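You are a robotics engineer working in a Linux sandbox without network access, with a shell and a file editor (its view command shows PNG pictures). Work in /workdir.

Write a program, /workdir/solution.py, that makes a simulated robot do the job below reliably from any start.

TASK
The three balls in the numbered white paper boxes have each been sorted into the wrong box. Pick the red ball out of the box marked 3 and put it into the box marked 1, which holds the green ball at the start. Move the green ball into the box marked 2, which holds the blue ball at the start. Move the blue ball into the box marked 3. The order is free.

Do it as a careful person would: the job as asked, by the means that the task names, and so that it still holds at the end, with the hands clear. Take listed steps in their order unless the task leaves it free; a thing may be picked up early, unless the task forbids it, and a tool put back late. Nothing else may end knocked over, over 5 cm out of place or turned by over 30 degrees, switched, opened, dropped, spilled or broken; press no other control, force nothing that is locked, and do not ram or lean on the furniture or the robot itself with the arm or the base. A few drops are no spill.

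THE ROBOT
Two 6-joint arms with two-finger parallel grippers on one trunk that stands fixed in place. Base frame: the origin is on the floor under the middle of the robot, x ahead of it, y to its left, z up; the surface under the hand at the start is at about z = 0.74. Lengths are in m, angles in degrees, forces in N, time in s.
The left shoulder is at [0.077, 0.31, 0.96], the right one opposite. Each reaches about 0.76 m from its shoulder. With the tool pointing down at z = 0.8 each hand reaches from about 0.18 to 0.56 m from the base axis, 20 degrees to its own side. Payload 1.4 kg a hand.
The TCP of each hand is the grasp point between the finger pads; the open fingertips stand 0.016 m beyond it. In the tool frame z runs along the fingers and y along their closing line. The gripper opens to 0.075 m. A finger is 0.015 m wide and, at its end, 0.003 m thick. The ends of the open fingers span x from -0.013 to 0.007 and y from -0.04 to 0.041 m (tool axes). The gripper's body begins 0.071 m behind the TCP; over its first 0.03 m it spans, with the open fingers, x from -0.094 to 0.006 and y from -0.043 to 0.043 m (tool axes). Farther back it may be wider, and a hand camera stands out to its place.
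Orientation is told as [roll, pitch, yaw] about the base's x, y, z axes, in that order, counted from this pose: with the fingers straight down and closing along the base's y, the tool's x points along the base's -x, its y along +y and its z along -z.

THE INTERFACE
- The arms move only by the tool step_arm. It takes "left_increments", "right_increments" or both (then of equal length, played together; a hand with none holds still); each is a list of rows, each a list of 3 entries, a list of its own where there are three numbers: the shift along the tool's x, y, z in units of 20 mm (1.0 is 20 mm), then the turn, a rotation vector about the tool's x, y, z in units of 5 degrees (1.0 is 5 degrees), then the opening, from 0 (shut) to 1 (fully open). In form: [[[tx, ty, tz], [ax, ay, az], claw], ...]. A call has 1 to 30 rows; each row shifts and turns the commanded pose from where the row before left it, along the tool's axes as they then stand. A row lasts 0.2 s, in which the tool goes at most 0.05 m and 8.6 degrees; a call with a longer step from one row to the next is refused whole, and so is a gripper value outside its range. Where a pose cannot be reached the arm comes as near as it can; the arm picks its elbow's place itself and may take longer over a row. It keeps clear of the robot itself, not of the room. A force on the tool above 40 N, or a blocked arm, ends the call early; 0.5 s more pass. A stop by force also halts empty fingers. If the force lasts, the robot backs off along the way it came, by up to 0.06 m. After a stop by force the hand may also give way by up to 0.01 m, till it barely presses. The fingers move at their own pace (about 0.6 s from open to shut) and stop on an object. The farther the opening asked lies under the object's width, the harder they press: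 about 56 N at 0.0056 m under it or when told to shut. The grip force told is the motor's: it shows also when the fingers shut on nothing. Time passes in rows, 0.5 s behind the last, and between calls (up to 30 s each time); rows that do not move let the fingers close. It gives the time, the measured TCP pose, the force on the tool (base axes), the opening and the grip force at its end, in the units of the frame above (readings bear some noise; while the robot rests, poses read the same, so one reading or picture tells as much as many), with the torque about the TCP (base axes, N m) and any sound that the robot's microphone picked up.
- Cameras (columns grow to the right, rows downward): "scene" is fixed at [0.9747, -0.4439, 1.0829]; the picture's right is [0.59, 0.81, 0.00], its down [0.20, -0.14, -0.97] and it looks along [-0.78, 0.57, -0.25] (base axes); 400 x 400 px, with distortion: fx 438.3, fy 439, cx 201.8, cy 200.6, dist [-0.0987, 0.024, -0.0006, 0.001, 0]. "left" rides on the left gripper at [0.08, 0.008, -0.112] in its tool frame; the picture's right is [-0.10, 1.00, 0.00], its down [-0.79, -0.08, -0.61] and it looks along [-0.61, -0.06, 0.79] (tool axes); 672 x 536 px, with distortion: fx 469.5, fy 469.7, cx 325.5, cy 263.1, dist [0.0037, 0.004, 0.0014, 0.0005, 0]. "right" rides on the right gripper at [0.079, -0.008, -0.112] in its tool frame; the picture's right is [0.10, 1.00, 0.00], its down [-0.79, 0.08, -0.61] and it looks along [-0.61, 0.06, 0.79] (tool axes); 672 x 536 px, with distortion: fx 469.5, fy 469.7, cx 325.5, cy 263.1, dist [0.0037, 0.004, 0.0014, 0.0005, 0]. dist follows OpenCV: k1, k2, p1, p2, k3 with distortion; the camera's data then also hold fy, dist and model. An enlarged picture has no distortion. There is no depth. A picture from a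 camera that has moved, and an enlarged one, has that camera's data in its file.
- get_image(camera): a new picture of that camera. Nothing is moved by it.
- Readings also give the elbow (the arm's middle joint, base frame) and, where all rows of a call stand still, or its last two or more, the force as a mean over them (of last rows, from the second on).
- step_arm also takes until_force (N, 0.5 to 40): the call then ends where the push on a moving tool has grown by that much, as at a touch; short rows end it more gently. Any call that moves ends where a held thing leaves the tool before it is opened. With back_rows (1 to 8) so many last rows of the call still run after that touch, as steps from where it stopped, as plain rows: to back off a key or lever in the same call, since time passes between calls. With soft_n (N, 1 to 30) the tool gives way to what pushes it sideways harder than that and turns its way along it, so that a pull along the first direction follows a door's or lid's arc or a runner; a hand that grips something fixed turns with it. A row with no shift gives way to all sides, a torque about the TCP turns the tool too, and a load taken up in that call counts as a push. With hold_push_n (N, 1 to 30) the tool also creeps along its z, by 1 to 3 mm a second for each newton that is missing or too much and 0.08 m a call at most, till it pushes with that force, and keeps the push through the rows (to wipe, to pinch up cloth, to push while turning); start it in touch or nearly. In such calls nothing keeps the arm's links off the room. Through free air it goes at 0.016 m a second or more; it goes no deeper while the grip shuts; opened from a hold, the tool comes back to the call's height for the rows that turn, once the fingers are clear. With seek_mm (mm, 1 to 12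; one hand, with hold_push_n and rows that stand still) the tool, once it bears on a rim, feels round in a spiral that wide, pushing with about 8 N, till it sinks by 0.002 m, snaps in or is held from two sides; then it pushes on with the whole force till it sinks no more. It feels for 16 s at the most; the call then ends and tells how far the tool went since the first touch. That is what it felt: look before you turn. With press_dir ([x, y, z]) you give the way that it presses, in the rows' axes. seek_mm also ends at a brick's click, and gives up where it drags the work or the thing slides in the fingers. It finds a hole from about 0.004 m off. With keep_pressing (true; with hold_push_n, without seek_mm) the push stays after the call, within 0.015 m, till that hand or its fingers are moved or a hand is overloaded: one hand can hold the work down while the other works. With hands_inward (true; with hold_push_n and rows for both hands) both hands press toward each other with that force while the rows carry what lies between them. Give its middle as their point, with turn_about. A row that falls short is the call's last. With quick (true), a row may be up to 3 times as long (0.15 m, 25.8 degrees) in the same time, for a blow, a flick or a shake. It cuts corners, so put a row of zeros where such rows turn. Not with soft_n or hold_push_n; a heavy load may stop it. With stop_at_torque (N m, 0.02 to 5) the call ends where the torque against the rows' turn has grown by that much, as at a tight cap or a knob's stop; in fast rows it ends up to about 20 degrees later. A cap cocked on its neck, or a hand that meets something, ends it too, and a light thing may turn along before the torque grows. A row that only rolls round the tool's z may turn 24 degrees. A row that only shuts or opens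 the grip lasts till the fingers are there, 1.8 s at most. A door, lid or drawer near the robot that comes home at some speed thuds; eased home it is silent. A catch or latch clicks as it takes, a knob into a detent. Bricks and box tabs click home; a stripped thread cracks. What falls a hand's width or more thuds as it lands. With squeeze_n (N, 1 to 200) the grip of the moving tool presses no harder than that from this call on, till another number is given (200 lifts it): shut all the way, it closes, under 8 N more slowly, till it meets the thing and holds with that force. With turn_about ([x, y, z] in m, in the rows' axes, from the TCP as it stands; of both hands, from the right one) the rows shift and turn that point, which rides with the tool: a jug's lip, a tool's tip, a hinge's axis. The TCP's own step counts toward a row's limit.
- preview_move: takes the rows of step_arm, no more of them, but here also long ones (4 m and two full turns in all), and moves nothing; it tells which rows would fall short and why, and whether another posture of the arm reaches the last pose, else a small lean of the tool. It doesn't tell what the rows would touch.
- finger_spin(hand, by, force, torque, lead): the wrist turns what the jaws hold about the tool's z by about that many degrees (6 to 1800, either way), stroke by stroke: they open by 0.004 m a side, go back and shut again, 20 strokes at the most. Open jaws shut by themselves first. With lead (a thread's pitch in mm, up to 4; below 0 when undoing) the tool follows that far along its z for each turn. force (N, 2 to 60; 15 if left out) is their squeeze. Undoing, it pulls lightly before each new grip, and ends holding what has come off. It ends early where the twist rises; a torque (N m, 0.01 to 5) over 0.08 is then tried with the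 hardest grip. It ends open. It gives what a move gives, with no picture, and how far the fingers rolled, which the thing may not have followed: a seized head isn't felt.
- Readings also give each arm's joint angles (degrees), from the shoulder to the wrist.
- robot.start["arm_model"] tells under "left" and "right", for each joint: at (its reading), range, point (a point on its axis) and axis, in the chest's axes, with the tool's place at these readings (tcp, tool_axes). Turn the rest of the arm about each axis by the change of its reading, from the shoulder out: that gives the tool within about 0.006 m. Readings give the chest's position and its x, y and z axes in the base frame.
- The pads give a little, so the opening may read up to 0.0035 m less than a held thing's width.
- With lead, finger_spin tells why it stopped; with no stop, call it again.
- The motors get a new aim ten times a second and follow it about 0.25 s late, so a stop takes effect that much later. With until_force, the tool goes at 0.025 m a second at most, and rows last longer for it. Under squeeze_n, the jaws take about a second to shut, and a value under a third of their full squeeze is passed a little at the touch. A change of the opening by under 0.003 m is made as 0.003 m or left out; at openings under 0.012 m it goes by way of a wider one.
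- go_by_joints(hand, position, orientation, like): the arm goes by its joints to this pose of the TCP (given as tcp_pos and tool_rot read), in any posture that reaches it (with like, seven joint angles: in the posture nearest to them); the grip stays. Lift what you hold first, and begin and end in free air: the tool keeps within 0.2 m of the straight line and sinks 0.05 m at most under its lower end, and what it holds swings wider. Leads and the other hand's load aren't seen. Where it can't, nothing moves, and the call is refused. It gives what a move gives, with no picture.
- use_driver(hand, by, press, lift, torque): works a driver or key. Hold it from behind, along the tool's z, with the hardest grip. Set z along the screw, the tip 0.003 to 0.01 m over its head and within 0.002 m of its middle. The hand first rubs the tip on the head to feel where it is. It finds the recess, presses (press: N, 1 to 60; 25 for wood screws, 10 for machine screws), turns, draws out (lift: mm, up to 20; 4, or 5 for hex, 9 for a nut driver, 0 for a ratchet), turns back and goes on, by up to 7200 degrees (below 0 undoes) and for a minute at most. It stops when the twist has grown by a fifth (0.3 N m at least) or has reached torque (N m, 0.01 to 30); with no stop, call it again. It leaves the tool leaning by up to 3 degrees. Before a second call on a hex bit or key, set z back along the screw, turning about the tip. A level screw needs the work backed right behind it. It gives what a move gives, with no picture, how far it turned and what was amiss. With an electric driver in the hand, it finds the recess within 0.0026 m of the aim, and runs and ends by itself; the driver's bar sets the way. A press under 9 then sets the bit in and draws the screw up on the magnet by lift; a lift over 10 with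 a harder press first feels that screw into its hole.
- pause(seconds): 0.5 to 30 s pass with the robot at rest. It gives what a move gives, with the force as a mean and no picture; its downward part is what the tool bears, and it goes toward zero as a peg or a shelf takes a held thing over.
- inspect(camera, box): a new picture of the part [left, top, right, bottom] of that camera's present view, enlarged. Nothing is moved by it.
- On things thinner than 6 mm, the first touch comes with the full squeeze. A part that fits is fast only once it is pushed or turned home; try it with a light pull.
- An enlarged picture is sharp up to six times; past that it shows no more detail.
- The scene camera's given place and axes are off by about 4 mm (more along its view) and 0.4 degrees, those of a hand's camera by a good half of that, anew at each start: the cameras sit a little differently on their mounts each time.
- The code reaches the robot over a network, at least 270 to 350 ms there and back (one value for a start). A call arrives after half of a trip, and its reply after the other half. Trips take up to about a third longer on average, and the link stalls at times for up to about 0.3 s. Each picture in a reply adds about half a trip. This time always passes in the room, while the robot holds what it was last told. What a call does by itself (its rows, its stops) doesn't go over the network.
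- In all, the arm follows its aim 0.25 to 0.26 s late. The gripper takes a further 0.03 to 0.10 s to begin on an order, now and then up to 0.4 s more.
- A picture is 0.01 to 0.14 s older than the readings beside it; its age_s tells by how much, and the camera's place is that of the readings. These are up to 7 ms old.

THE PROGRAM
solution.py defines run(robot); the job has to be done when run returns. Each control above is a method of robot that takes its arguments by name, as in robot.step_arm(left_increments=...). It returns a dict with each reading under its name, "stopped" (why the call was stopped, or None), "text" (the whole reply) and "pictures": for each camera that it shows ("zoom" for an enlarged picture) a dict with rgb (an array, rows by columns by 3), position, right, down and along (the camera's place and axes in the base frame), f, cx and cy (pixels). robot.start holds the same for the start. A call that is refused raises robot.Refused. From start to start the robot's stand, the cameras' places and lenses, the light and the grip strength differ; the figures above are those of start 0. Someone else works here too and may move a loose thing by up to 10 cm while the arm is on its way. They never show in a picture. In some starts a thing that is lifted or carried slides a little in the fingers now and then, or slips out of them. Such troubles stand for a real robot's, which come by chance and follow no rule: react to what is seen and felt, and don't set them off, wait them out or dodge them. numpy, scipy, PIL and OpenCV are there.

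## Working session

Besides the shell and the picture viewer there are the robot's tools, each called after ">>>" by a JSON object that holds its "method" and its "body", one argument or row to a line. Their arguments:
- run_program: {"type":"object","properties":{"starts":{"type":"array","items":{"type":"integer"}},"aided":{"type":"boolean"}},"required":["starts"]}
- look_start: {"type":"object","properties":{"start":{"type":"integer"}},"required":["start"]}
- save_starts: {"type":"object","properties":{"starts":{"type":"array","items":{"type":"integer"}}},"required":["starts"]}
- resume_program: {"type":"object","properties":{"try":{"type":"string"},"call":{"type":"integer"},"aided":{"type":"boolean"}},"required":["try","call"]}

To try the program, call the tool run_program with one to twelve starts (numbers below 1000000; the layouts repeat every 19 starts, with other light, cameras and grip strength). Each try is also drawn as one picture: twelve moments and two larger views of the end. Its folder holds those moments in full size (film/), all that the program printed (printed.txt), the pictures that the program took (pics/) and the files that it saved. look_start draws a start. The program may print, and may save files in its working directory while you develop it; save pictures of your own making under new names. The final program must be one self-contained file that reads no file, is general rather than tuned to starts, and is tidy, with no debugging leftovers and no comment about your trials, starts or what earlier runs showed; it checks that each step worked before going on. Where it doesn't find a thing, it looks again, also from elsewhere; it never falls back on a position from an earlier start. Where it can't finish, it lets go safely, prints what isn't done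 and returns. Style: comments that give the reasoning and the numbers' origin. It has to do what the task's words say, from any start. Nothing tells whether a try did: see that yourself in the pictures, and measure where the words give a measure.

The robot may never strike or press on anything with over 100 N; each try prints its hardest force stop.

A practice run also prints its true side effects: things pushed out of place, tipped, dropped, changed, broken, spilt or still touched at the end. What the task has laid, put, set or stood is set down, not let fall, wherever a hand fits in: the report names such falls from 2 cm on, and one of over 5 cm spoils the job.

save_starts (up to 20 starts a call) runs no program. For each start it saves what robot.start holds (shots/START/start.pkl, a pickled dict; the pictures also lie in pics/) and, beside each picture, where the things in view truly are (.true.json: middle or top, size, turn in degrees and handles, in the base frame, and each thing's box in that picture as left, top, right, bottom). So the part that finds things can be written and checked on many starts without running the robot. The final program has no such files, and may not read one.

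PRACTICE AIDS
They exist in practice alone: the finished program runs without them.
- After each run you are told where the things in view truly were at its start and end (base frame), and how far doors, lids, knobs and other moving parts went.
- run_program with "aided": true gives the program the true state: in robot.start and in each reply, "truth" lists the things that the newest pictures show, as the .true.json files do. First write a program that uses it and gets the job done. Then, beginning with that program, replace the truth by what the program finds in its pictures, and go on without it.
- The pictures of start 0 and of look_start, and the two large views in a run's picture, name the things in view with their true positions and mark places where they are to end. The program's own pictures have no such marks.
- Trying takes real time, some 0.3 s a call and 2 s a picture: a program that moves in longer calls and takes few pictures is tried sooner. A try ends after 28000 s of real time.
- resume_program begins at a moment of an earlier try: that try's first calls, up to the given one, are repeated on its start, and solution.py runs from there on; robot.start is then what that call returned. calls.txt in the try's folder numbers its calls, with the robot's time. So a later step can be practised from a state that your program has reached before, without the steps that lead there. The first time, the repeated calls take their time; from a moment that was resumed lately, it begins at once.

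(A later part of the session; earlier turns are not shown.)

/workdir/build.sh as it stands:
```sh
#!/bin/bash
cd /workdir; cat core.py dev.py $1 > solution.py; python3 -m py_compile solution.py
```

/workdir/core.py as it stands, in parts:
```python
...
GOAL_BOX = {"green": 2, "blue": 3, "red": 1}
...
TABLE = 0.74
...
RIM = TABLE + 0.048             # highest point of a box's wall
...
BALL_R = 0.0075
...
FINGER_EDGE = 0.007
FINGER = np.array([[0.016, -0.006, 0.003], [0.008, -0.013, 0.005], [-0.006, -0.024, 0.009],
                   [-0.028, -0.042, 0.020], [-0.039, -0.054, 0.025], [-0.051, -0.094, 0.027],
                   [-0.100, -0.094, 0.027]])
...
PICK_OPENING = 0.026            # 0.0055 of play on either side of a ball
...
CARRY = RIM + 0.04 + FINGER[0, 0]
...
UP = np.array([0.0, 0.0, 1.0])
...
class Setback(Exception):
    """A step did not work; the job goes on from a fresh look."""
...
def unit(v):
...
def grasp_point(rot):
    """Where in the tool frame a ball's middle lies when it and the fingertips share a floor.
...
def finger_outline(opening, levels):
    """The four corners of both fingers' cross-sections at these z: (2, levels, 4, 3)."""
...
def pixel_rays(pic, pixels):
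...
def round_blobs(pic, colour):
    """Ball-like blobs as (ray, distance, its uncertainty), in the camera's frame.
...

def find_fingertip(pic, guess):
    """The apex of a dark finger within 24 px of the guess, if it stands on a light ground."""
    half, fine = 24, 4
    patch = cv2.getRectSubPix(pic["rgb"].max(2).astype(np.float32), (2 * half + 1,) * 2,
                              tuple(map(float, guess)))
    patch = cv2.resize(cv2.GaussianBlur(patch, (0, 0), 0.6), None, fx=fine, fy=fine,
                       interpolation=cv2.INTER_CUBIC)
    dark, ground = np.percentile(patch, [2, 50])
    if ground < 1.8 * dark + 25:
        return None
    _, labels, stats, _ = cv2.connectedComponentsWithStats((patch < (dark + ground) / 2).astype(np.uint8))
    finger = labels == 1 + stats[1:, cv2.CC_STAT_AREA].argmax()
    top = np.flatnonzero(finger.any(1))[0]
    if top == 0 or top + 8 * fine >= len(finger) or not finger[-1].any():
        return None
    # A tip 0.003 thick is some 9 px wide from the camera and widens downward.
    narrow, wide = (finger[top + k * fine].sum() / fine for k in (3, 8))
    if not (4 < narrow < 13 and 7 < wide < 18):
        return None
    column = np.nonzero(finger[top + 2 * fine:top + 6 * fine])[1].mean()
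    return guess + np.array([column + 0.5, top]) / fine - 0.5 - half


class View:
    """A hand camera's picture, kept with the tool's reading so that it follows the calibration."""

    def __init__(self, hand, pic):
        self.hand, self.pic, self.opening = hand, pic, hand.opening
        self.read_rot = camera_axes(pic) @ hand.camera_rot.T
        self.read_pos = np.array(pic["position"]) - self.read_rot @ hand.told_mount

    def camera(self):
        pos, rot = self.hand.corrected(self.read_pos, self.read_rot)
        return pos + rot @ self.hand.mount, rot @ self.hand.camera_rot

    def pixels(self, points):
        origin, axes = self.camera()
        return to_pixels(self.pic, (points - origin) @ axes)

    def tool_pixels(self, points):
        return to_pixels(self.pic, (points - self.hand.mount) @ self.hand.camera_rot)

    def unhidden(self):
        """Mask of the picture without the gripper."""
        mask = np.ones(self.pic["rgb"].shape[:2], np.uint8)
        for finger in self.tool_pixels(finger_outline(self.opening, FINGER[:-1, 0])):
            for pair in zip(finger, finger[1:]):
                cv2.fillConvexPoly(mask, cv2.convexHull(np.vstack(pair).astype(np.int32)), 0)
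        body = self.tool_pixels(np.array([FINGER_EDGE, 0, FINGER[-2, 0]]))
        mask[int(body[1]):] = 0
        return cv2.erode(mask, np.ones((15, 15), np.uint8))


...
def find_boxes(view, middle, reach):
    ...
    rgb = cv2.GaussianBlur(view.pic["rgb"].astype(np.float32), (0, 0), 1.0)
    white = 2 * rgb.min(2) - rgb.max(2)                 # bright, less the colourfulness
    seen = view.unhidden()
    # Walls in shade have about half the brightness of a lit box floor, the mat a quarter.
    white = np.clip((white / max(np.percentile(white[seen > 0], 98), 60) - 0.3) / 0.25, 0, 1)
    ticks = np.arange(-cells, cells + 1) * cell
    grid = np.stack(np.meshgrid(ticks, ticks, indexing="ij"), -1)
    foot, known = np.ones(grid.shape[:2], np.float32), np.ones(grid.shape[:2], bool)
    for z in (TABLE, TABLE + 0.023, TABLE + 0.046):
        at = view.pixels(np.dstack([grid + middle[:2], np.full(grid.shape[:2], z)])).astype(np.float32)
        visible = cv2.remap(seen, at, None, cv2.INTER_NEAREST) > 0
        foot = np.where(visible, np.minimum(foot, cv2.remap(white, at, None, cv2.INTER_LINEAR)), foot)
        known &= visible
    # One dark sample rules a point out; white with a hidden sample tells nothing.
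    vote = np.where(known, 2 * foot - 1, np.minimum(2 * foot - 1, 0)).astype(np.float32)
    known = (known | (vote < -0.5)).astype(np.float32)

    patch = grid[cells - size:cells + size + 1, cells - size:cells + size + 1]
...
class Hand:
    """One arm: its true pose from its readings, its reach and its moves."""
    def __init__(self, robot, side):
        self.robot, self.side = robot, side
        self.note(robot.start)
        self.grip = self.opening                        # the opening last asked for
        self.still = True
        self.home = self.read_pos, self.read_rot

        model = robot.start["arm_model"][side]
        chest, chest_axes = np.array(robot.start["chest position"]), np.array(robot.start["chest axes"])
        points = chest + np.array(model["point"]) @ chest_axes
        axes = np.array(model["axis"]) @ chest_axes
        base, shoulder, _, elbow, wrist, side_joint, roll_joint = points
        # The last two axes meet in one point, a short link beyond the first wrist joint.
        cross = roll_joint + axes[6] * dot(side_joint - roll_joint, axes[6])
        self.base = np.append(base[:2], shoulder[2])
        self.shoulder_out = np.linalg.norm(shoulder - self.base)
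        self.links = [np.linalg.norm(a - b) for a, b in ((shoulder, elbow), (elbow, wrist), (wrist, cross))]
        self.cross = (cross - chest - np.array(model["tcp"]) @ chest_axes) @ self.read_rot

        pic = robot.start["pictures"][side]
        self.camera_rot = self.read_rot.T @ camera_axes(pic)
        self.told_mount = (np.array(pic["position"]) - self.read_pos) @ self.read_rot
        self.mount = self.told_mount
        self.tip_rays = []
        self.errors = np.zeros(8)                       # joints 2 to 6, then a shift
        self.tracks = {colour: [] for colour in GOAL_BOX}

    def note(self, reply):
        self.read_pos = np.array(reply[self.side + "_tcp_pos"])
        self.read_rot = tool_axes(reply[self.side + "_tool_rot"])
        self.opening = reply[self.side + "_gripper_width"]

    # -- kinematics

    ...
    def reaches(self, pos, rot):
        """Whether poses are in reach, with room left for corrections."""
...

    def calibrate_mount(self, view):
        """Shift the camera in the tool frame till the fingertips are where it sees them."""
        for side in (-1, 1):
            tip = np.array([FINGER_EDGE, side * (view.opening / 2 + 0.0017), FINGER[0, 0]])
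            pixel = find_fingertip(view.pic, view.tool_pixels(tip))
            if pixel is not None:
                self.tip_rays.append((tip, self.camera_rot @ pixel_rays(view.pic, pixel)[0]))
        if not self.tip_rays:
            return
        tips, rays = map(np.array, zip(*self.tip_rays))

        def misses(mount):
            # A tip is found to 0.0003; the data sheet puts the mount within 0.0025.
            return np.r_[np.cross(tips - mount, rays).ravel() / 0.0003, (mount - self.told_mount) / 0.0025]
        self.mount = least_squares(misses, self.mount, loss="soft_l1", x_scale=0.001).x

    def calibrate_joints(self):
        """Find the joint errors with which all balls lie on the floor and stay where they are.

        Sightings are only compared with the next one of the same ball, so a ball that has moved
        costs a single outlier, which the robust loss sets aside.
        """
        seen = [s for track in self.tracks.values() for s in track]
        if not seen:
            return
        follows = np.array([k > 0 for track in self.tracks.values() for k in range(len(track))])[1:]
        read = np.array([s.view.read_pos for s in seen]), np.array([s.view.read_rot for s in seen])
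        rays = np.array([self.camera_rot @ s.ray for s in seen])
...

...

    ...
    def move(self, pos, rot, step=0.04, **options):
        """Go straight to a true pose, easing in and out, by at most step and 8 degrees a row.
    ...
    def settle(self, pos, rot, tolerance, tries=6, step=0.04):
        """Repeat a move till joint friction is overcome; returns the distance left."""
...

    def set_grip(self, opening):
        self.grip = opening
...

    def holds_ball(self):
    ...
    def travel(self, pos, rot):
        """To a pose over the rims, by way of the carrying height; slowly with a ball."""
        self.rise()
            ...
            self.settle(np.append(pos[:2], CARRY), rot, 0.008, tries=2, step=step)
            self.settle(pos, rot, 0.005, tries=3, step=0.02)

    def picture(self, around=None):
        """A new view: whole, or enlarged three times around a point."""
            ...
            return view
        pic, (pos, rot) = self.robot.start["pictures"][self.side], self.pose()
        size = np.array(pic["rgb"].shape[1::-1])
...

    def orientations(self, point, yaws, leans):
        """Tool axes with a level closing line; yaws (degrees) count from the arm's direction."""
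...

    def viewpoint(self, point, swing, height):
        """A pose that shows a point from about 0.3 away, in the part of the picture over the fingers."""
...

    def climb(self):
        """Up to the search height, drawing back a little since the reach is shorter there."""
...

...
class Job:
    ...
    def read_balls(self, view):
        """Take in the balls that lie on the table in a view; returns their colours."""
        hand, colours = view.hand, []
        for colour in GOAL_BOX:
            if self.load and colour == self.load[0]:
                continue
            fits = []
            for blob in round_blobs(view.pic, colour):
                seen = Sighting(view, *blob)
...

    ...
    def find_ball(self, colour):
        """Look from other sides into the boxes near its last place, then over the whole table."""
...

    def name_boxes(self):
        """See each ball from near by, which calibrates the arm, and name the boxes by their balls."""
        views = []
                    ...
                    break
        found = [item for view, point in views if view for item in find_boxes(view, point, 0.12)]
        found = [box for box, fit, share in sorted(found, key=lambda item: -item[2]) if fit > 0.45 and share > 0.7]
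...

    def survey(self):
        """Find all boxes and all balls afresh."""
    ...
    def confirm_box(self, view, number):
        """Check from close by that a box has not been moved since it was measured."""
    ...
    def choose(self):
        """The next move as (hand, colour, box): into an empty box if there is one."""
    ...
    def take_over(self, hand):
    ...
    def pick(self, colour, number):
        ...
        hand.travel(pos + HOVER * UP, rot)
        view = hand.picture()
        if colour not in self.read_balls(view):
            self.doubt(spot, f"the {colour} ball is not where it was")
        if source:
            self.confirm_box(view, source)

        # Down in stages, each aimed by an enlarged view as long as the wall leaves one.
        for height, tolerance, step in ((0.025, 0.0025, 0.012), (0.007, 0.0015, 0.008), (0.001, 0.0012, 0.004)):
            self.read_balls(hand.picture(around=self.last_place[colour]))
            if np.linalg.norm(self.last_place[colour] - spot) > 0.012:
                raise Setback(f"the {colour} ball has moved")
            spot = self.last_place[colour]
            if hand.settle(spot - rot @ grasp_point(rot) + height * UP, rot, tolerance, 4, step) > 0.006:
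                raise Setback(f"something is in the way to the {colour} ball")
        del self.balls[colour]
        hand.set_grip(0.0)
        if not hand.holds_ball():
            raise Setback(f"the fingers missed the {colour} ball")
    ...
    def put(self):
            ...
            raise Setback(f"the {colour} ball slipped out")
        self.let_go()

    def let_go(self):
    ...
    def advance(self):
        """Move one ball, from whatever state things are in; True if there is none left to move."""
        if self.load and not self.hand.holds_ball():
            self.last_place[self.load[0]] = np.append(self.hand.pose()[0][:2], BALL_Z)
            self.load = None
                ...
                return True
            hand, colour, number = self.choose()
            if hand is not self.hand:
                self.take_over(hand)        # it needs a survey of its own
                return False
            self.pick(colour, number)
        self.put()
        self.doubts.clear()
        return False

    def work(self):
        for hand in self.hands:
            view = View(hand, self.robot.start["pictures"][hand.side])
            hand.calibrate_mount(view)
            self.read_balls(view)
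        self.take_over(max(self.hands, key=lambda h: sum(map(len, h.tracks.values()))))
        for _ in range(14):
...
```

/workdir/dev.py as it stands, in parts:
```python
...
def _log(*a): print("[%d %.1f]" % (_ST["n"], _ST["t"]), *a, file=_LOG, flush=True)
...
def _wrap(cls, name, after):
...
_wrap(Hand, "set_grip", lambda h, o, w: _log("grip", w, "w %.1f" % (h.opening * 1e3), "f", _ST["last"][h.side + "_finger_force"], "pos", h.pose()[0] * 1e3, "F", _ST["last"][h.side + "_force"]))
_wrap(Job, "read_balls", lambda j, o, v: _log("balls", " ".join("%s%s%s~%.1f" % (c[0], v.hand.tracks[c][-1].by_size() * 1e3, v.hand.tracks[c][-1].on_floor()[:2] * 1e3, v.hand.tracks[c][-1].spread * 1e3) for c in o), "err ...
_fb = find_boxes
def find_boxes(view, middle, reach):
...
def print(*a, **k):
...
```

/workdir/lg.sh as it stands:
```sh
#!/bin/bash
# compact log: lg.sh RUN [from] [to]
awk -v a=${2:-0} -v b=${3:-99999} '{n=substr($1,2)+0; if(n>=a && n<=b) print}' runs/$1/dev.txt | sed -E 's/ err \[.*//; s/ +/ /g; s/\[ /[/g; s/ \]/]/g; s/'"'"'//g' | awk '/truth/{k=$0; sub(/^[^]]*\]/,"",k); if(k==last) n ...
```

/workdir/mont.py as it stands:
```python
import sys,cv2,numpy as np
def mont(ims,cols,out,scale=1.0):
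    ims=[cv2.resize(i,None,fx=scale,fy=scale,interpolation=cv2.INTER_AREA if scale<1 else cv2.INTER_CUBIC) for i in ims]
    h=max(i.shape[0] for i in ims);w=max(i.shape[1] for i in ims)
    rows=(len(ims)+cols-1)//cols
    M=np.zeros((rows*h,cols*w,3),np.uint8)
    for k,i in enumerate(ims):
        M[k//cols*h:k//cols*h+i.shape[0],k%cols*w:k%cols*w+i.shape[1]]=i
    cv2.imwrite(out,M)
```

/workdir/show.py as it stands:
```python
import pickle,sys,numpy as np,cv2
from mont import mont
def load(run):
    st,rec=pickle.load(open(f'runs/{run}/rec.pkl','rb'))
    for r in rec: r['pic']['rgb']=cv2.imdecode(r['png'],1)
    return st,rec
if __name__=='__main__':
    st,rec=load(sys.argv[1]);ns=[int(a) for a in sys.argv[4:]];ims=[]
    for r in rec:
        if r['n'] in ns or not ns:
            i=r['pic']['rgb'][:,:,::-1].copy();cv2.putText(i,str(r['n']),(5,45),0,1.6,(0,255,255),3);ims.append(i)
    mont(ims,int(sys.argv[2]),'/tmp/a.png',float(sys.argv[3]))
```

```bash
cd /workdir && python3 - <<'E'
s=open('core.py').read()
def rep(a,b,cnt=1):
    global s
    assert s.count(a)>=1,a
    s=s.replace(a,b) if cnt==0 else s.replace(a,b,cnt)
def cut(a,b,new):
    global s
    i=s.index(a); j=s.index(b,i); s=s[:i]+new+s[j:]

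rep('''    for z in (TABLE, TABLE + 0.023, TABLE + 0.046):
''','''    for z in np.linspace(TABLE, RIM + 0.004, 3):        # a rim that flares out looks higher
''')

cut('def find_fingertip(pic, guess):','class View:','''def find_fingertips(pic, outlines, tips):
    """Pixels of both fingertips, from their expected outlines and places; None if they don't show.

    The dark pair is matched as a whole against a light ground, up to 45 px (0.014 of error in the
    camera's mount) from where it is expected. Then each apex is measured by itself.
    """
    bright = cv2.GaussianBlur(pic["rgb"].max(2).astype(np.float32), (0, 0), 0.6)
    pair = np.ones_like(bright)
    for outline in outlines:
        cv2.fillConvexPoly(pair, cv2.convexHull(outline.round().astype(np.int32)), 0)
    slack = 45
    (left, top), (right, bottom) = (tips.min(0) - [20, 10]).astype(int), (tips.max(0) + [20, 20]).astype(int)
    match = cv2.matchTemplate(bright[top - slack:bottom + slack, left - slack:right + slack],
                              pair[top:bottom, left:right], cv2.TM_CCOEFF_NORMED)
    _, likeness, _, shift = cv2.minMaxLoc(match)
    if likeness < 0.6:
        return None
    half, fine, found = 14, 4, []
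    for guess in tips + shift - slack:
        patch = cv2.getRectSubPix(bright, (2 * half + 1,) * 2, tuple(map(float, guess)))
        patch = cv2.resize(patch, None, fx=fine, fy=fine, interpolation=cv2.INTER_CUBIC)
        dark = (patch < np.percentile(patch, [2, 50]).mean()).astype(np.uint8)
        _, labels, stats, _ = cv2.connectedComponentsWithStats(dark)
        finger = labels == 1 + stats[1:, cv2.CC_STAT_AREA].argmax()
        apex = np.flatnonzero(finger.any(1))[0]
        if abs(apex / fine - half) > 5:
            return None
        column = np.nonzero(finger[apex + 2 * fine:apex + 6 * fine])[1].mean()
        found.append(guess + np.array([column + 0.5, apex]) / fine - 0.5 - half)
    return np.array(found)


''')

cut('    def calibrate_mount(self, view):','    def calibrate_joints(self):','''    def calibrate_mount(self, view):
        """Shift the camera in the tool frame till the fingertips are where it sees them."""
        # Just under its apex a finger's middle is a little over half its thickness from the pad.
        tips = np.array([[FINGER_EDGE, side * (view.opening / 2 + 0.0017), FINGER[0, 0]] for side in (-1, 1)])
        outlines = view.tool_pixels(finger_outline(view.opening, FINGER[:3, 0])).reshape(2, -1, 2)
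        pixels = find_fingertips(view.pic, outlines, view.tool_pixels(tips))
        if pixels is None:
            return
        rays = pixel_rays(view.pic, pixels) @ self.camera_rot.T

        def misses(mount):
            # A tip is found to 0.0002; the data sheet puts the mount within 0.0025.
            return np.r_[np.cross(tips - mount, rays).ravel() / 0.0002, (mount - self.told_mount) / 0.0025]
        self.mount = least_squares(misses, self.mount, x_scale=0.001).x
        self.mount_known = True
        self.calibrate_joints()

''')
rep('''        self.mount = self.told_mount
        self.tip_rays = []
''','''        self.mount, self.mount_known = self.told_mount, False
''')
rep('''        self.opening = reply[self.side + "_gripper_width"]
''','''        self.opening = reply[self.side + "_gripper_width"]
        self.lift = reply[self.side + "_force"][2]
''')

cut('    def set_grip(self, opening):','    def set_grip(self, opening):','''    def pressing(self):
        # The joints' friction alone shows as up to 4 N upward.
        return self.lift > 5.5

    def lower(self, pos, rot, tolerance, step=0.012):
        """Come down to a pose.

        Turning back up would reverse the friction in the joints, which then stick and jump, so a
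        hand that has got too low only corrects sideways.
        """
        for attempt in range(4):
            self.move(np.append(pos[:2], min(pos[2], self.pose()[0][2])), rot, step)
            miss = self.pose()[0] - pos
            if miss[2] > 0.01 and (attempt > 1 or self.pressing()):
                raise Setback(f"something is in the way of the {self.side} hand")
            if np.linalg.norm(miss[:2]) < tolerance and miss[2] < 2 * tolerance:
                return

    def touch_down(self, pos, rot):
        """The last stretch, aimed 0.003 too low: the floor sets the height, at about 0.4 N a mm."""
        for _ in range(2):
            self.move(pos - 0.003 * UP, rot, 0.004)
            if self.pose()[0][2] < pos[2] + 0.002 or self.pressing():
                return

''')
rep('''            self.settle(pos, rot, 0.005, tries=3, step=0.02)
''','''            self.lower(pos, rot, 0.004, 0.02)
''')
cut('    def picture(self, around=None):','        pic, (pos, rot) = self.robot.start','''    def rest(self):
        """The links swing on for about a second after a move, unseen by the motors' readings."""
        if not self.still:
            self.note(self.robot.pause(seconds=0.7))
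            self.still = True

    def picture(self, around=None):
        """A new view: whole, or enlarged three times around a point."""
        self.rest()
        if around is None:
            return View(self, self.robot.get_image(camera=self.side)["pictures"][self.side])
''')
cut('    def viewpoint(self, point, swing, height):','    def climb(self):','''    def viewpoint(self, point, swing, height, behind_tips=False):
        """A pose that shows a point from about 0.3 away: over the fingertips, or else behind them."""
        rots, yaw, lean = self.orientations(point, swing + np.arange(-30, 31, 15), np.arange(-10, 41, 5))
        sight = unit(self.camera_rot @ [0, -0.28, 1])
        distances = (0.32, 0.27, 0.38, 0.46, 0.56, 0.68)
        if behind_tips:
            sight, distances = unit([FINGER_EDGE, 0, FINGER[0, 0]] - self.mount), (0.26, 0.30)
        for distance in distances:
            pos = point - rots @ (self.mount + distance * sight)
            cost = np.where(self.reaches(pos, rots) & (pos[:, 2] > height),
                            abs(lean - 5) + abs(yaw - swing) / 2, np.inf)
            if np.isfinite(cost.min()):
                return pos[cost.argmin()], rots[cost.argmin()]
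        return None

    def held_point(self, view, colour):
        """Where in the tool frame the held ball is, since it may have slid; None if it doesn't show."""
        for ray, distance, _ in round_blobs(view.pic, colour):
            point = self.mount + distance * self.camera_rot @ ray
            if np.linalg.norm(point - [0, 0, BALL_R]) < 0.015:
                return point * [1, 0, 1]
        return None

''')

rep('''    def name_boxes(self):
''','''    def calibrate_camera(self):
        """Hold the fingertips in front of a white box, where they show best, the nearest box first."""
        hand = self.hand
        spots = [box.spot() for box in self.boxes.values()] or list(self.last_place.values())
        for spot in sorted(spots, key=lambda spot: np.linalg.norm(spot - hand.base)):
            pose = None if hand.mount_known else hand.viewpoint(spot, 0, CARRY, behind_tips=True)
            if pose is not None:
                hand.grip = PICK_OPENING
                hand.travel(*pose)
                view = hand.picture()
                hand.calibrate_mount(view)
                self.read_balls(view)

    def name_boxes(self):
''')
rep('''        found = [item for view, point in views if view''','''        self.calibrate_camera()
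        found = [item for view, point in views if view''')
rep('''        for colour in GOAL_BOX:
            if colour not in self.balls:
                self.find_ball(colour)

    def doubt(''','''        for colour in GOAL_BOX:
            if colour not in self.balls:
                self.find_ball(colour)

    def doubt(''')
cut('        # Down in stages, each aimed by an enlarged view','        del self.balls[colour]','''        # Down in stages, each aimed by an enlarged view as long as the wall leaves one.
        for height in (0.028, 0.010, 0.0):
            self.read_balls(hand.picture(around=self.last_place[colour]))
            if np.linalg.norm(self.last_place[colour] - spot) > 0.012:
                raise Setback(f"the {colour} ball has moved")
            spot = self.last_place[colour]
            pos = spot - rot @ grasp_point(rot)
            if height:
                hand.lower(pos + height * UP, rot, 0.0025)
        hand.touch_down(pos, rot)
''')
cut('''        view = hand.picture()
        self.read_balls(view)
        self.confirm_box(view, number)''','        self.let_go()','''        view = hand.picture()
        if not hand.holds_ball():
            raise Setback(f"the {colour} ball slipped out")
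        self.read_balls(view)
        self.confirm_box(view, number)
        self.last_place[colour] = pos + rot @ grasp_point(rot)
        held = hand.held_point(view, colour)
        if held is not None:
            # A ball that has slid toward the tips meets the floor before they do.
            pos = pos + max(0.0, (rot @ (grasp_point(rot) - held))[2]) * UP
        hand.lower(pos + 0.030 * UP, rot, 0.004)
        hand.lower(pos + 0.010 * UP, rot, 0.003)
        hand.touch_down(pos, rot)
''')
rep('''        if self.load and not self.hand.holds_ball():
''','''        self.hand.rest()
        if self.load and not self.hand.holds_ball():
''')
rep('''            hand, colour, number = self.choose()
            if hand is not self.hand:
                self.take_over(hand)        # it needs a survey of its own
                return False
''','''            hand, colour, number = self.choose()
            if hand is not self.hand:
                # Each arm has its own errors, so it has to see everything for itself.
                self.take_over(hand)
                self.survey()
                self.calibrate_camera()
                return False
''')
rep('''            view = View(hand, self.robot.start["pictures"][hand.side])
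            hand.calibrate_mount(view)
            self.read_balls(view)
''','''            self.read_balls(View(hand, self.robot.start["pictures"][hand.side]))
''')
open('core.py','w').write(s)
d=open('dev.py').read()
d=d.replace(', len(v.hand.tip_rays))',')')
d=d.replace('_fb = find_boxes','''_wrap(Hand, "calibrate_mount", lambda h, o, v: _log("MOUNT", h.side, h.mount_known, (h.mount - h.told_mount) * 1e3))
_wrap(Hand, "held_point", lambda h, o, *a: _log("HELD", None if o is None else o * 1e3))
_fb = find_boxes''')
open('dev.py','w').write(d)
E
./build.sh && cat > an9.py <<'E'
import sys,numpy as np,cv2
from show import load
import core
np.set_printoptions(precision=1,suppress=True,linewidth=200)
for run in sys.argv[1:]:
    st,rec=load(run)
    class R: start=st
    out=[]
    for r in rec:
        if r['pic']['f']>600 or not 0.02<r['opening']<0.03: continue
        h=core.Hand(R,r['side']);h.opening=r['opening'];v=core.View(h,r['pic']);h.calibrate_mount(v)
        out.append(r['side'][0]+str((h.mount-h.told_mount)*1e3) if h.mount_known else '-')
    print(run,' '.join(out))
E
python3 an9.py $(cd runs; ls -d 007_* 008_*)
```

```text
007_start0 r[0.3 0.6 0.4] r[-0.7  0.4  2.3] r[-2.8  0.1  5.6] - r[0.4 0.6 0.4] r[0.6 0.6 0.1] - - - - - r[0.3 0.6 0.5]
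007_start1 r[1.4 0.5 1.8] r[-1.3  1.4  6.4] r[1.3 0.4 2. ] r[1.5 0.5 1.7] r[1.6 0.5 1.5] r[1.7 0.5 1.4] r[1.5 0.5 1.7] r[1.3 0.4 1.8] - r[1.3 0.4 2.2] - r[1.3 0.5 1.9]
007_start2 r[ 0.4 -1.6  3.8] - r[ 0.7 -1.7  3.2] r[-1.3 -1.9  6.6] r[ 0.6 -1.6  3.4] r[ 1.  -1.7  2.7] r[-1.9 -1.9  7.1] r[-1.7 -2.   7. ] r[ 0.6 -1.6  3.5] r[-1.7 -2.   7.2] r[ 0.8 -1.7  2.9] r[-0.5 -1.8  5.3]
008_start10 r[ 2.2 -0.8  4.5] r[ 2.  -0.8  4.7] r[ 2.3 -0.8  4.3] r[-0.4 -1.1  8.6] r[ 1.9 -0.7  4.9] r[ 2.2 -0.8  4.5] r[ 2.1 -0.8  4.6] r[ 2.  -0.8  4.7] - r[ 1.9 -0.8  5.1] r[ 0.9 -0.9  6.6] r[ 2.4 -0.8  4.2]
008_start11 r[3.4 3.5 5.5] r[2.3 3.8 7.2] r[3.4 3.5 5.4] r[3.3 3.5 5.6] r[3.4 3.5 5.4] r[3.7 3.5 5. ] r[3.8 3.5 4.9] r[3.7 3.6 5. ] r[3.1 3.6 5.9] r[3.3 3.5 5.4] r[2.9 3.7 6.3] r[3.3 3.5 5.6] r[3.5 3.5 5.3] r[3.7 3.5 4.9] r[2.2 3.2 7.3] r[3.6 3.5 5.2]
008_start3 l[-1.3  0.6  1.8] l[-1.   0.7  1.1] - l[-0.9  0.7  1.2] l[-1.   0.7  1.3] - l[-0.9  0.7  1.1] l[-0.9  0.7  1.1] - l[-0.9  0.7  1.1] l[-0.9  0.7  1. ] -
008_start4 r[-2.5  1.7  1. ] r[-2.3  1.7  0.7] r[-2.3  1.7  0.7] r[-2.3  1.7  0.9] r[-2.2  1.7  0.6] r[-2.5  1.7  1.2] r[-2.5  1.7  1.2] r[-4.4  1.4  4.4] - r[-2.5  1.7  1.1] r[-2.6  1.7  1.3] r[-2.6  1.7  1.2]
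008_start5 r[ 2.7  1.8 -1.2] r[1.9 2.  0.1] r[ 2.5  1.8 -0.9] r[ 2.4  1.8 -0.8] - - r[ 2.8  1.8 -1.3] r[ 2.7  1.8 -1.3] - - - r[ 2.4  1.8 -0.7] - r[0.5 1.6 1.7] r[ 2.5  1.8 -0.8] -
008_start7 r[ 2.5 -3.  -1.7] - r[-1.7 -3.3  5. ] - r[ 2.5 -3.  -1.8] r[ 1.5 -3.  -0.1] r[ 1.9 -3.  -0.5] - - r[ 0.1 -3.2  2.3] r[ 0.4 -3.1  1.8] -
008_start8 l[2.1 1.3 0.8] l[2.2 1.3 0.5] l[2.3 1.3 0.4] l[2.3 1.4 0.2] r[ 1.7 -1.3  2.3] r[ 1.8 -1.4  2.1] r[ 1.6 -1.4  2.3] r[ 1.9 -1.4  2. ] r[ 1.9 -1.3  2. ] r[ 1.8 -1.4  1.9] r[ 1.2 -1.4  3. ] -
008_start9 r[ 0.  -0.5  2.4] - r[-2.6 -0.9  6.7] r[ 0.3 -0.5  2. ] r[ 0.2 -0.4  2.2] r[ 0.5 -0.4  1.7] r[ 0.2 -0.5  2.1] r[ 0.1 -0.5  2.4] - r[-0.4 -0.5  3.2] r[ 0.1 -0.5  2.3] r[ 0.1 -0.5  2.3]
```

```bash
cd /workdir && python3 - <<'E'
d=open('dev.py').read()
d=d.replace('_fb = find_boxes','''_mml = cv2.minMaxLoc
def _mm(m):
    o = _mml(m); _log("likeness %.2f" % o[1]); return o
cv2.minMaxLoc = _mm
_fb = find_boxes''',1)
open('dev.py','w').write(d)
E
./build.sh; cat > sm.sh <<'E'
#!/bin/bash
# short summary of runs
for r in "$@"; do r=$(basename $r); echo "== $r"; ./lg.sh $r | grep -E "CHOOSE|grip|STOP|PRINT|MOUNT|likeness|HELD|Error|Trace" | cut -c1-110; ./lg.sh $r | grep truth | tail -1; done
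E
chmod +x sm.sh
```

```text
(no output)
```

>>> {"method": "run_program", "body": {
  "starts": [5,11,12,13,14,15],
  "aided": true
}}

```text
start 5: the program ran to its end; ended at 255 s after 165 calls; force stops 0; side effects: none; picture: runs/009_start5/film.png
truly, at the start (base frame, m): ball middle [0.57, 0.06, 0.749], turned -90.0 degrees; paper box middle [0.572, -0.116, 0.763], turned -90.0 degrees; ball middle [0.57, -0.12, 0.749], turned -90.0 degrees; paper box middle [0.432, -0.035, 0.764], turned -90.0 degrees; ball middle [0.43, -0.03, 0.749], turned -90.0 degrees; paper box middle [0.573, 0.055, 0.764], turned -90.0 degrees; plastic bag middle [0.684, -0.374, 0.886]; insulating tape roll middle [0.713, -0.203, 0.749], turned -90.0 degrees
truly, at the end (base frame, m): ball middle [0.567, -0.115, 0.749], turned -82.0 degrees; paper box middle [0.573, -0.116, 0.763], turned -90.0 degrees; ball middle [0.453, -0.038, 0.749], turned -64.0 degrees; paper box middle [0.432, -0.036, 0.764], turned -90.0 degrees; ball middle [0.58, 0.07, 0.749], turned -76.0 degrees; paper box middle [0.573, 0.056, 0.764], turned -90.0 degrees; plastic bag middle [0.684, -0.374, 0.886]
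truly, parts that move: pen button slides from 0 (shut) to 6 (open) mm: -0 at the start, -0 to -0 on the way, -0 at the end; control key slides from 0 (shut) to 3 (open) mm: -0 at the start, -0 to -0 on the way, -0 at the end; letter z key slides from 0 (shut) to 3 (open) mm: -0 at the start, -0 to -0 on the way, -0 at the end; shift key slides from 0 (shut) to 3 (open) mm: -0 at the start, -0 to -0 on the way, -0 at the end; caps lock key slides from 0 (shut) to 3 (open) mm: -0 at the start, -0 to -0 on the way, -0 at the end
box 2 is not where it was
not done: []

start 11: the program ran to its end; ended at 213 s after 138 calls; force stops 0; side effects: none; picture: runs/009_start11/film.png
truly, at the start (base frame, m): ball middle [0.47, 0.06, 0.749], turned -90.0 degrees; paper box middle [0.472, -0.116, 0.763], turned -90.0 degrees; ball middle [0.47, -0.12, 0.749], turned -90.0 degrees; paper box middle [0.332, -0.035, 0.764], turned -90.0 degrees; ball middle [0.33, -0.03, 0.749], turned -90.0 degrees; paper box middle [0.473, 0.055, 0.764], turned -90.0 degrees; large gear wheel middle [0.572, -0.335, 0.825], turned -90.0 degrees; plastic bag middle [0.584, -0.374, 0.886]; insulating tape roll middle [0.613, -0.202, 0.749], turned -90.0 degrees; whiteboard marker middle [0.642, -0.271, 0.749], turned -76.0 degrees
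truly, at the end (base frame, m): ball middle [0.472, -0.115, 0.749], turned -106.0 degrees; paper box middle [0.472, -0.116, 0.763], turned -90.0 degrees; ball middle [0.361, -0.021, 0.749], turned -79.0 degrees; paper box middle [0.332, -0.035, 0.764], turned -90.0 degrees; ball middle [0.471, 0.061, 0.749], turned -74.0 degrees; paper box middle [0.473, 0.055, 0.764], turned -90.0 degrees; plastic bag middle [0.584, -0.374, 0.886]; large gear wheel middle [0.572, -0.335, 0.825], turned -90.0 degrees; five-hole strut middle [0.595, -0.509, 0.826], turned 7.0 degrees; five-hole strut middle [0.596, -0.525, 0.826], turned 10.0 degrees; insulating tape roll middle [0.613, -0.202, 0.749], turned -90.0 degrees; whiteboard marker middle [0.642, -0.271, 0.749], turned -76.0 degrees; sorting tray middle [0.677, -0.478, 0.84], turned -86.0 degrees
truly, parts that move: pen button slides from 0 (shut) to 6 (open) mm: -0 at the start, -0 to -0 on the way, -0 at the end; control key slides from 0 (shut) to 3 (open) mm: -0 at the start, -0 to -0 on the way, -0 at the end
not done: []

start 12: the program ran to its end; ended at 210 s after 136 calls; force stops 0; side effects: none; picture: runs/009_start12/film.png
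truly, at the start (base frame, m): ball middle [0.52, 0.06, 0.749], turned -90.0 degrees; paper box middle [0.522, -0.116, 0.763], turned -90.0 degrees; ball middle [0.52, -0.12, 0.749], turned -90.0 degrees; paper box middle [0.382, -0.035, 0.764], turned -90.0 degrees; ball middle [0.38, -0.03, 0.749], turned -90.0 degrees; paper box middle [0.523, 0.055, 0.764], turned -90.0 degrees
truly, at the end (base frame, m): ball middle [0.52, -0.118, 0.749], turned -59.0 degrees; paper box middle [0.523, -0.117, 0.763], turned -90.0 degrees; ball middle [0.414, -0.036, 0.749], turned -85.0 degrees; paper box middle [0.385, -0.033, 0.764], turned -90.0 degrees; ball middle [0.526, 0.053, 0.749], turned -77.0 degrees; paper box middle [0.524, 0.057, 0.764], turned -90.0 degrees; plastic bag middle [0.634, -0.374, 0.886]; five-hole strut middle [0.646, -0.525, 0.826], turned 10.0 degrees
truly, parts that move: escape key slides from 0 (shut) to 3 (open) mm: -0 at the start, -0 to -0 on the way, -0 at the end; control key slides from 0 (shut) to 3 (open) mm: -0 at the start, -0 to -0 on the way, -0 at the end; function key slides from 0 (shut) to 3 (open) mm: -0 at the start, -0 to -0 on the way, -0 at the end; shift key slides from 0 (shut) to 3 (open) mm: -0 at the start, -0 to -0 on the way, -0 at the end; tab key slides from 0 (shut) to 3 (open) mm: -0 at the start, -0 to -0 on the way, -0 at the end; grave key slides from 0 (shut) to 3 (open) mm: -0 at the start, -0 to -0 on the way, -0 at the end; pen button slides from 0 (shut) to 6 (open) mm: -0 at the start, -0 to -0 on the way, -0 at the end
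not done: []

start 13: the program ran to its end; ended at 218 s after 143 calls; force stops 0; side effects: none; picture: runs/009_start13/film.png
truly, at the start (base frame, m): ball middle [0.57, 0.06, 0.749], turned -90.0 degrees; paper box middle [0.572, -0.116, 0.763], turned -90.0 degrees; ball middle [0.57, -0.12, 0.749], turned -90.0 degrees; paper box middle [0.432, -0.035, 0.764], turned -90.0 degrees; ball middle [0.43, -0.03, 0.749], turned -90.0 degrees; paper box middle [0.573, 0.055, 0.764], turned -90.0 degrees
truly, at the end (base frame, m): ball middle [0.572, -0.118, 0.749], turned -91.0 degrees; paper box middle [0.573, -0.116, 0.763], turned -90.0 degrees; ball middle [0.394, -0.03, 0.749], turned -97.0 degrees; paper box middle [0.432, -0.035, 0.764], turned -90.0 degrees; ball middle [0.581, 0.071, 0.749], turned -71.0 degrees; paper box middle [0.574, 0.057, 0.764], turned -90.0 degrees; plastic bag middle [0.684, -0.374, 0.886]
truly, parts that move: pen button slides from 0 (shut) to 6 (open) mm: -0 at the start, -0 to -0 on the way, -0 at the end; control key slides from 0 (shut) to 3 (open) mm: -0 at the start, -0 to -0 on the way, -0 at the end; shift key slides from 0 (shut) to 3 (open) mm: -0 at the start, -0 to -0 on the way, -0 at the end; function key slides from 0 (shut) to 3 (open) mm: -0 at the start, -0 to -0 on the way, -0 at the end
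not done: []

start 14: the program ran to its end; ended at 206 s after 137 calls; force stops 0; side effects: none; picture: runs/009_start14/film.png
truly, at the start (base frame, m): ball middle [0.52, 0.01, 0.749], turned -90.0 degrees; paper box middle [0.522, -0.166, 0.763], turned -90.0 degrees; ball middle [0.52, -0.17, 0.749], turned -90.0 degrees; paper box middle [0.382, -0.085, 0.764], turned -90.0 degrees; ball middle [0.38, -0.08, 0.749], turned -90.0 degrees; paper box middle [0.523, 0.005, 0.764], turned -90.0 degrees; large gear wheel middle [0.622, -0.385, 0.825], turned -90.0 degrees; plastic bag middle [0.634, -0.424, 0.886]; insulating tape roll middle [0.663, -0.252, 0.749], turned -90.0 degrees; whiteboard marker middle [0.692, -0.321, 0.749], turned -76.0 degrees
truly, at the end (base frame, m): ball middle [0.522, -0.164, 0.749], turned -70.0 degrees; paper box middle [0.522, -0.166, 0.763], turned -90.0 degrees; ball middle [0.416, -0.085, 0.749], turned -88.0 degrees; paper box middle [0.382, -0.087, 0.764], turned -90.0 degrees; ball middle [0.521, 0.011, 0.749], turned -79.0 degrees; paper box middle [0.523, 0.005, 0.764], turned -90.0 degrees; large gear wheel middle [0.622, -0.385, 0.825], turned -90.0 degrees; plastic bag middle [0.634, -0.424, 0.886]; insulating tape roll middle [0.663, -0.252, 0.749], turned -90.0 degrees
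truly, parts that move: pen button slides from 0 (shut) to 6 (open) mm: -0 at the start, -0 to -0 on the way, -0 at the end; control key slides from 0 (shut) to 3 (open) mm: -0 at the start, -0 to -0 on the way, -0 at the end; function key slides from 0 (shut) to 3 (open) mm: -0 at the start, -0 to -0 on the way, -0 at the end; shift key slides from 0 (shut) to 3 (open) mm: -0 at the start, -0 to -0 on the way, -0 at the end
not done: []

start 15: the program ran to its end; ended at 214 s after 138 calls; force stops 0; side effects: none; picture: runs/009_start15/film.png
truly, at the start (base frame, m): ball middle [0.47, 0.06, 0.749], turned -90.0 degrees; paper box middle [0.472, -0.116, 0.763], turned -90.0 degrees; ball middle [0.47, -0.12, 0.749], turned -90.0 degrees; paper box middle [0.332, -0.035, 0.764], turned -90.0 degrees; ball middle [0.33, -0.03, 0.749], turned -90.0 degrees; paper box middle [0.473, 0.055, 0.764], turned -90.0 degrees; large gear wheel middle [0.572, -0.335, 0.825], turned -90.0 degrees; plastic bag middle [0.584, -0.374, 0.886]; insulating tape roll middle [0.613, -0.202, 0.749], turned -90.0 degrees; whiteboard marker middle [0.642, -0.271, 0.749], turned -76.0 degrees; marker cap middle [0.696, -0.259, 0.748], turned -76.0 degrees; sorting tray middle [0.677, -0.478, 0.84], turned -86.0 degrees
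truly, at the end (base frame, m): ball middle [0.47, -0.115, 0.749], turned -61.0 degrees; paper box middle [0.473, -0.116, 0.763], turned -90.0 degrees; paper box middle [0.333, -0.035, 0.764], turned -90.0 degrees; ball middle [0.471, 0.061, 0.749], turned -135.0 degrees; paper box middle [0.473, 0.055, 0.764], turned -90.0 degrees; plastic bag middle [0.584, -0.374, 0.886]; large gear wheel middle [0.572, -0.335, 0.825], turned -90.0 degrees; five-hole strut middle [0.595, -0.509, 0.826], turned 7.0 degrees; five-hole strut middle [0.596, -0.525, 0.826], turned 10.0 degrees; insulating tape roll middle [0.613, -0.202, 0.749], turned -90.0 degrees; whiteboard marker middle [0.642, -0.271, 0.749], turned -76.0 degrees; sorting tray middle [0.677, -0.478, 0.84], turned -86.0 degrees
truly, parts that move: pen button slides from 0 (shut) to 6 (open) mm: -0 at the start, -0 to -0 on the way, -0 at the end
not done: []
```

```bash
cd /workdir && cp core.py core_v3.py; ./sm.sh runs/009_* | grep -v -E "grip 0.022|not done" | sed -E 's/ pos \[/ [/' | cut -c1-130; grep -h "boxes 0.01" runs/009_*/dev.txt | sed -E "s/.*'\[/[/" | awk '{printf "%s | ", $0}' | cut -c1-1500
```

```text
== 009_start11
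[15 18.4] likeness 0.85
[15 18.4] MOUNT right True [3.1 3.5 5.9]
[15 18.4] CHOOSE right (green, 2)
[30 46.8] grip 0.0 w 13.9 f 16.0 [462.3 -118.5 760.3] F [-1.3, -0.7, 1.6]
[36 58.2] HELD [-1.1 0. 11.1]
[55 86.1] CHOOSE right (red, 1)
[69 108.7] grip 0.0 w 13.9 f 16.1 [465.2 61.1 759.9] F [1.7, 0.4, 2.8]
[76 120.0] HELD [3. 0. 10.3]
[95 146.4] CHOOSE right (blue, 3)
[111 170.8] grip 0.0 w 13.9 f 15.8 [324.9 -30.8 760.] F [-1.2, -0.2, 5.5]
[118 182.1] HELD [-1.9 0. 10.7]
[128 198.9] truth b(472,-115,749) p(472,-116,763)+0 b(361,-21,749) p(332,-35,764)+0 b(471,61,749) p(473,55,764)+0
== 009_start12
[15 19.2] likeness 0.78
[15 19.2] MOUNT right True [1.1 -2.1 2.3]
[15 19.2] CHOOSE right (green, 2)
[29 45.9] grip 0.0 w 13.9 f 16.5 [513.8 -119.9 760.6] F [-5.8, -2.7, 4.0]
[36 57.6] HELD [-0.2 0. 10.1]
[55 84.4] CHOOSE right (red, 1)
[68 106.7] grip 0.0 w 13.9 f 17.5 [511.3 63.1 761.2] F [-2.8, -3.6, 2.3]
[75 118.5] HELD [4.1 0. 9.9]
[94 145.3] CHOOSE right (blue, 3)
[109 167.3] grip 0.0 w 13.9 f 16.6 [375.6 -25.1 761.4] F [-2.4, -1.6, 2.3]
[116 178.8] HELD [-1.3 0. 10.9]
[126 195.2] truth b(520,-118,749) p(523,-117,763)+0 b(414,-36,749) p(385,-33,764)+0 b(526,53,749) p(524,57,764)+0
== 009_start13
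[16 21.2] likeness 0.78
[16 21.2] MOUNT right False [0. 0. 0.]
[19 25.6] likeness 0.79
[19 25.6] MOUNT right True [3.6 0.3 -0.5]
[19 25.6] CHOOSE right (green, 2)
[35 52.1] grip 0.0 w 13.9 f 15.7 [561.9 -116.6 760.6] F [7.2, 2.8, 3.3]
[42 64.9] HELD [0.3 0. 11.9]
[62 93.5] CHOOSE right (red, 1)
[75 114.5] grip 0.0 w 13.9 f 16.3 [561.6 61.4 760.7] F [-2.1, -1.0, 1.0]
[82 126.4] HELD [3.3 0. 10.8]
[101 153.3] CHOOSE right (blue, 3)
[116 175.1] grip 0.0 w 13.9 f 17.1 [424.8 -28.2 761.4] F [-2.6, -1.4, 4.8]
[123 186.8] HELD [0.6 0. 10.1]
[133 203.2] truth b(572,-118,749) p(573,-116,763)+0 b(394,-30,749) p(432,-35,764)+0 b(581,71,749) p(574,57,764)+0
== 009_start14
[15 18.0] likeness 0.78
[15 18.0] MOUNT right True [-0. -1.5 3.6]
[15 18.0] CHOOSE right (green, 2)
[29 44.2] grip 0.0 w 14.1 f 16.3 [514.4 -173.8 759.2] F [3.1, 0.2, 2.3]
[36 55.6] HELD [-1.6 -0. 9.6]
[55 82.8] CHOOSE right (red, 1)
[70 106.6] grip 0.0 w 13.9 f 16.2 [510.7 12. 759.7] F [2.0, 1.7, 1.0]
[77 118.0] HELD [2.5 0. 10.2]
[96 143.9] CHOOSE right (blue, 3)
[110 164.0] grip 0.0 w 13.9 f 16.3 [375.5 -82.7 758.9] F [-3.3, -3.4, 3.2]
[117 175.4] HELD [0.7 0. 9.2]
[127 191.3] truth b(522,-164,749) p(522,-166,763)+0 b(416,-85,749) p(382,-87,764)+0 b(521,11,749) p(523,5,764)+0
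== 009_start15
[15 18.1] likeness 0.76
[15 18.1] MOUNT right True [-2.3 -3.1 0.5]
[15 18.1] CHOOSE right (green, 2)
[28 46.3] grip 0.0 w 14.0 f 16.1 [463.5 -116.3 759.1] F [-2.8, -1.5, 4.7]
[35 59.6] HELD [1.4 -0. 9.7]
[54 86.7] CHOOSE right (red, 1)
[71 113.0] grip 0.0 w 14.0 f 16.5 [463.9 68.1 759.6] F [7.6, 8.4, 1.3]
[78 124.8] HELD [2.6 0. 10.2]
[97 150.9] CHOOSE right (blue, 3)
[111 172.3] grip 0.0 w 14.0 f 15.7 [322.9 -29.6 759.4] F [-3.3, -2.8, 3.7]
[118 183.9] HELD [-1.5 0. 10.8]
[136 209.9] truth b(470,-115,749) p(473,-116,763)+0 b(331,-66,749) p(333,-35,764)+0 b(471,61,749) p(473,55,764)+0
== 009_start5
[16 22.0] likeness 0.78
[16 22.0] MOUNT right False [0. 0. 0.]
[19 26.4] likeness 0.81
[19 26.4] MOUNT right False [0. 0. 0.]
[22 30.7] likeness 0.82
[22 30.7] MOUNT right True [2.6 1.8 -1.]
[22 30.7] CHOOSE right (green, 2)
[35 55.6] grip 0.0 w 13.9 f 17.1 [564.1 -120.3 760.5] F [-1.5, -0.1, 1.4]
[42 69.3] PRINT box 2 is not where it was
[53 87.0] HELD [3.8 0. 10.2]
[72 114.4] CHOOSE right (red, 1)
[88 139.2] grip 0.0 w 13.9 f 17.1 [563.7 65.5 760.5] F [-2.3, -1.6, 1.8]
[95 150.9] HELD [6.8 0. 7.1]
[123 188.4] CHOOSE right (blue, 3)
[138 210.9] grip 0.0 w 13.9 f 17.3 [421.6 -26. 761.8] F [-1.0, -1.8, 3.3]
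[145 222.9] HELD [1.1 0. 10.1]
[155 240.1] truth b(567,-115,749) p(573,-116,763)+0 b(453,-38,749) p(432,-36,764)+0 b(580,70,749) p(573,56,764)+0
[ 472.7 -115.9]', 3, 0.63, 0.61)] | [327.9 -33.3]', -6, 0.57, 0.46)] | [466.7  58.6]', -3, 0.68, 0.64)] | [ 468.7 -113.9]', 0, 0.5, 0.63)] | [327.9 -35.3]', -6, 0.53, 0.68)] | [468.7  56.6]', -3, 0.67, 0.62)] | [ 522.2 -115. ]', 0, 0.65, 0.57)] | [375.1 -33.2]', -3, 0.45, 0.45)] | [514.5  59.6]', -9, 0.72, 0.55)] | [ 516.2 -117. ]', 3, 0.56, 0.6)] | [381.1 -31.2]', -3, 0.56, 0.58)] | [512.5  55.6]', -6, 0.76, 0.54)] | [ 570.6 -111.7]', 3, 0.57, 0.61)] | [427.  -34.9]', -3, 0.73, 0.5)] | [559.9  59.1]', -3, 0.81, 0.54)] | [ 562.6 -117.7]', 6, 0.58, 0.61)] | [431.  -32.9]', 3, 0.7, 0.64)] | [565.9  61.1]', -6, 0.81, 0.5)] | [ 524.6 -167. ]', 3, 0.58, 0.59)] | [376.2 -85.3]', -3, 0.53, 0.45)] | [511.    7.1]', -6, 0.7, 0.56)] | [ 518.6 -165. ]', 3, 0.5, 0.58)] | [378.2 -89.3]', -3, 0.59, 0.6)] | [511.    5.1]', -3, 0.77, 0.55)] | [ 470.6 -111.8]', 3, 0.58, 0.56)] | [329.9 -18.8]', -6, 0.67, 0.48)] | [466.   62.8]', -6, 0.69, 0.54)] | [ 466.6 -107.8]', 3, 0.49, 0.58)] | [325.9 -32.8]', 0, 0.56, 0.59)] | [466.   60.8]', -3, 0.71, 0.57)] | [ 566.8 -116.6]', 3, 0.56, 0.58)] | [426.2 -20.3]', -3, 0.27, 0.61)] | [426.2 -32.3]', -3, 0.47, 0.49)] | [560.6  60.2]', -3, 0.76, 0.54)] | [ 562.8 -112.6]', 6, 0.47, 0.6)] | [426.2 -36.3]', -6, 0.55, 0.57)] | [556.6  60.2]', -6, 0.84, 0.5)] | 
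```

```bash
cd /workdir && python3 show.py 009_start5 4 0.6 16 19 22 42 && ./lg.sh 009_start5 22 24 | cut -c1-170 && ./lg.sh 009_start5 38 53 | cut -c1-150
```

```text
[22 30.7] truth b(570,60,749) p(572,-116,763)+0 b(570,-120,749) p(432,-35,764)+0 b(430,-30,749) p(573,55,764)+0
[22 30.7] likeness 0.82
[22 30.7] MOUNT right True [2.6 1.8 -1.]
[22 30.7] balls r[563.2 63.4 751.5][564.9 64.9]~12.5
[22 30.7] boxes 0.12 [566.8 -118.6] [([568.8 -112.6], 3, 0.56, 1.0)]
[22 30.7] boxes 0.12 [434.2 -30.3] [([426.2 -30.3], 0, 0.51, 1.0)]
[22 30.7] boxes 0.12 [568.6 68.2] [([566.6 64.2], 0, 0.59, 0.99)]
[22 30.7] CHOOSE right (green, 2)
[23 39.5] move r [562.6 -119.1 844.] [-0. -18. -10.4] miss [0.1 6.8 2.5] F [-12.1, -4.9, -0.7] w 26.1
[24 41.0] move r [562.6 -119.1 819.4] [-0. -18. -10.4] miss [3.2 0.3 6.4] F [0.2, 0.3, 1.7] w 26.1
[38 65.0] move r [426.4 -59.3 844.] [0. -10. 93.6] miss [4.1 -0.3 1.6] F [3.4, 2.1, -1.2] w 13.9
[39 66.6] move r [426.4 -59.3 819.] [0. -10. 93.6] miss [2.1 1.4 11.3] F [-0.2, 0.1, 0.7] w 13.9
[40 67.7] move r [426.4 -59.3 819.] [0. -10. 93.6] miss [0. 0.6 -0.2] F [-0.6, -1.1, 2.6] w 13.9
[42 69.3] truth b(570,60,749) p(573,-116,763)+0 b(432,-62,804) p(432,-35,764)+0 b(430,-30,749) p(573,55,764)+0
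[42 69.3] balls b[423.2 -26.9 750.6][423.1 -26.]~29.8 r[562. 62.3 750.4][562.7 63.5]~21.4
[42 69.3] boxes 0.01 [426.2 -30.3] [([426.2 -20.3], -3, 0.27, 0.61)]
[42 69.3] PRINT box 2 is not where it was
[43 71.4] move r [427.8 -58. 844.] [-0.2 -10.3 93.9] miss [-4.3 -3.4 -16.1] F [1.0, 0.0, -3.6] w 13.9
[44 72.7] move r [427.8 -58. 844.] [-0.2 -10.3 93.9] miss [0.5 -0.4 2.1] F [1.3, 0.5, -4.2] w 13.9
[45 76.2] move r [386.1 -66. 929.] [-0. -5. 36.4] miss [-1.5 2.7 -1.2] F [1.1, 0.1, -2.3] w 13.9
[47 77.7] truth b(570,60,749) p(573,-116,763)+0 b(385,-65,913) p(432,-35,764)+0 b(430,-30,749) p(573,55,764)+0
[47 77.7] balls b[425.4 -26.6 748.7][425.1 -26.9]~9.0
[48 77.7] balls b[424.6 -27.1 750.9][425.2 -26.6]~5.5
[48 77.7] boxes 0.12 [426.2 -30.3] [([428.2 -26.3], -3, 0.45, 0.85)]
[49 82.7] move r [449.5 -27.2 844.] [0. -32. -5.4] miss [2.2 -2.1 14.4] F [-3.0, -4.0, 2.0] w 13.9
[50 84.0] move r [449.5 -27.2 844.] [0. -32. -5.4] miss [-0.1 0.8 0.7] F [-1.6, -2.7, 1.8] w 13.9
[51 85.3] move r [449.5 -27.2 819.3] [0. -32. -5.4] miss [0.7 0.7 -0.6] F [-4.4, -3.4, 2.3] w 13.9
[53 87.0] truth b(570,60,749) p(573,-116,763)+0 b(455,-28,806) p(432,-35,764)+0 b(430,-30,749) p(573,55,764)+0
[53 87.0] balls b[428.7 -26.8 750.3][429.4 -26.8]~7.8
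[53 87.0] boxes 0.01 [428.2 -26.3] [([426.2 -32.3], -3, 0.47, 0.49)]
[53 87.0] HELD [3.8 0. 10.2]
```

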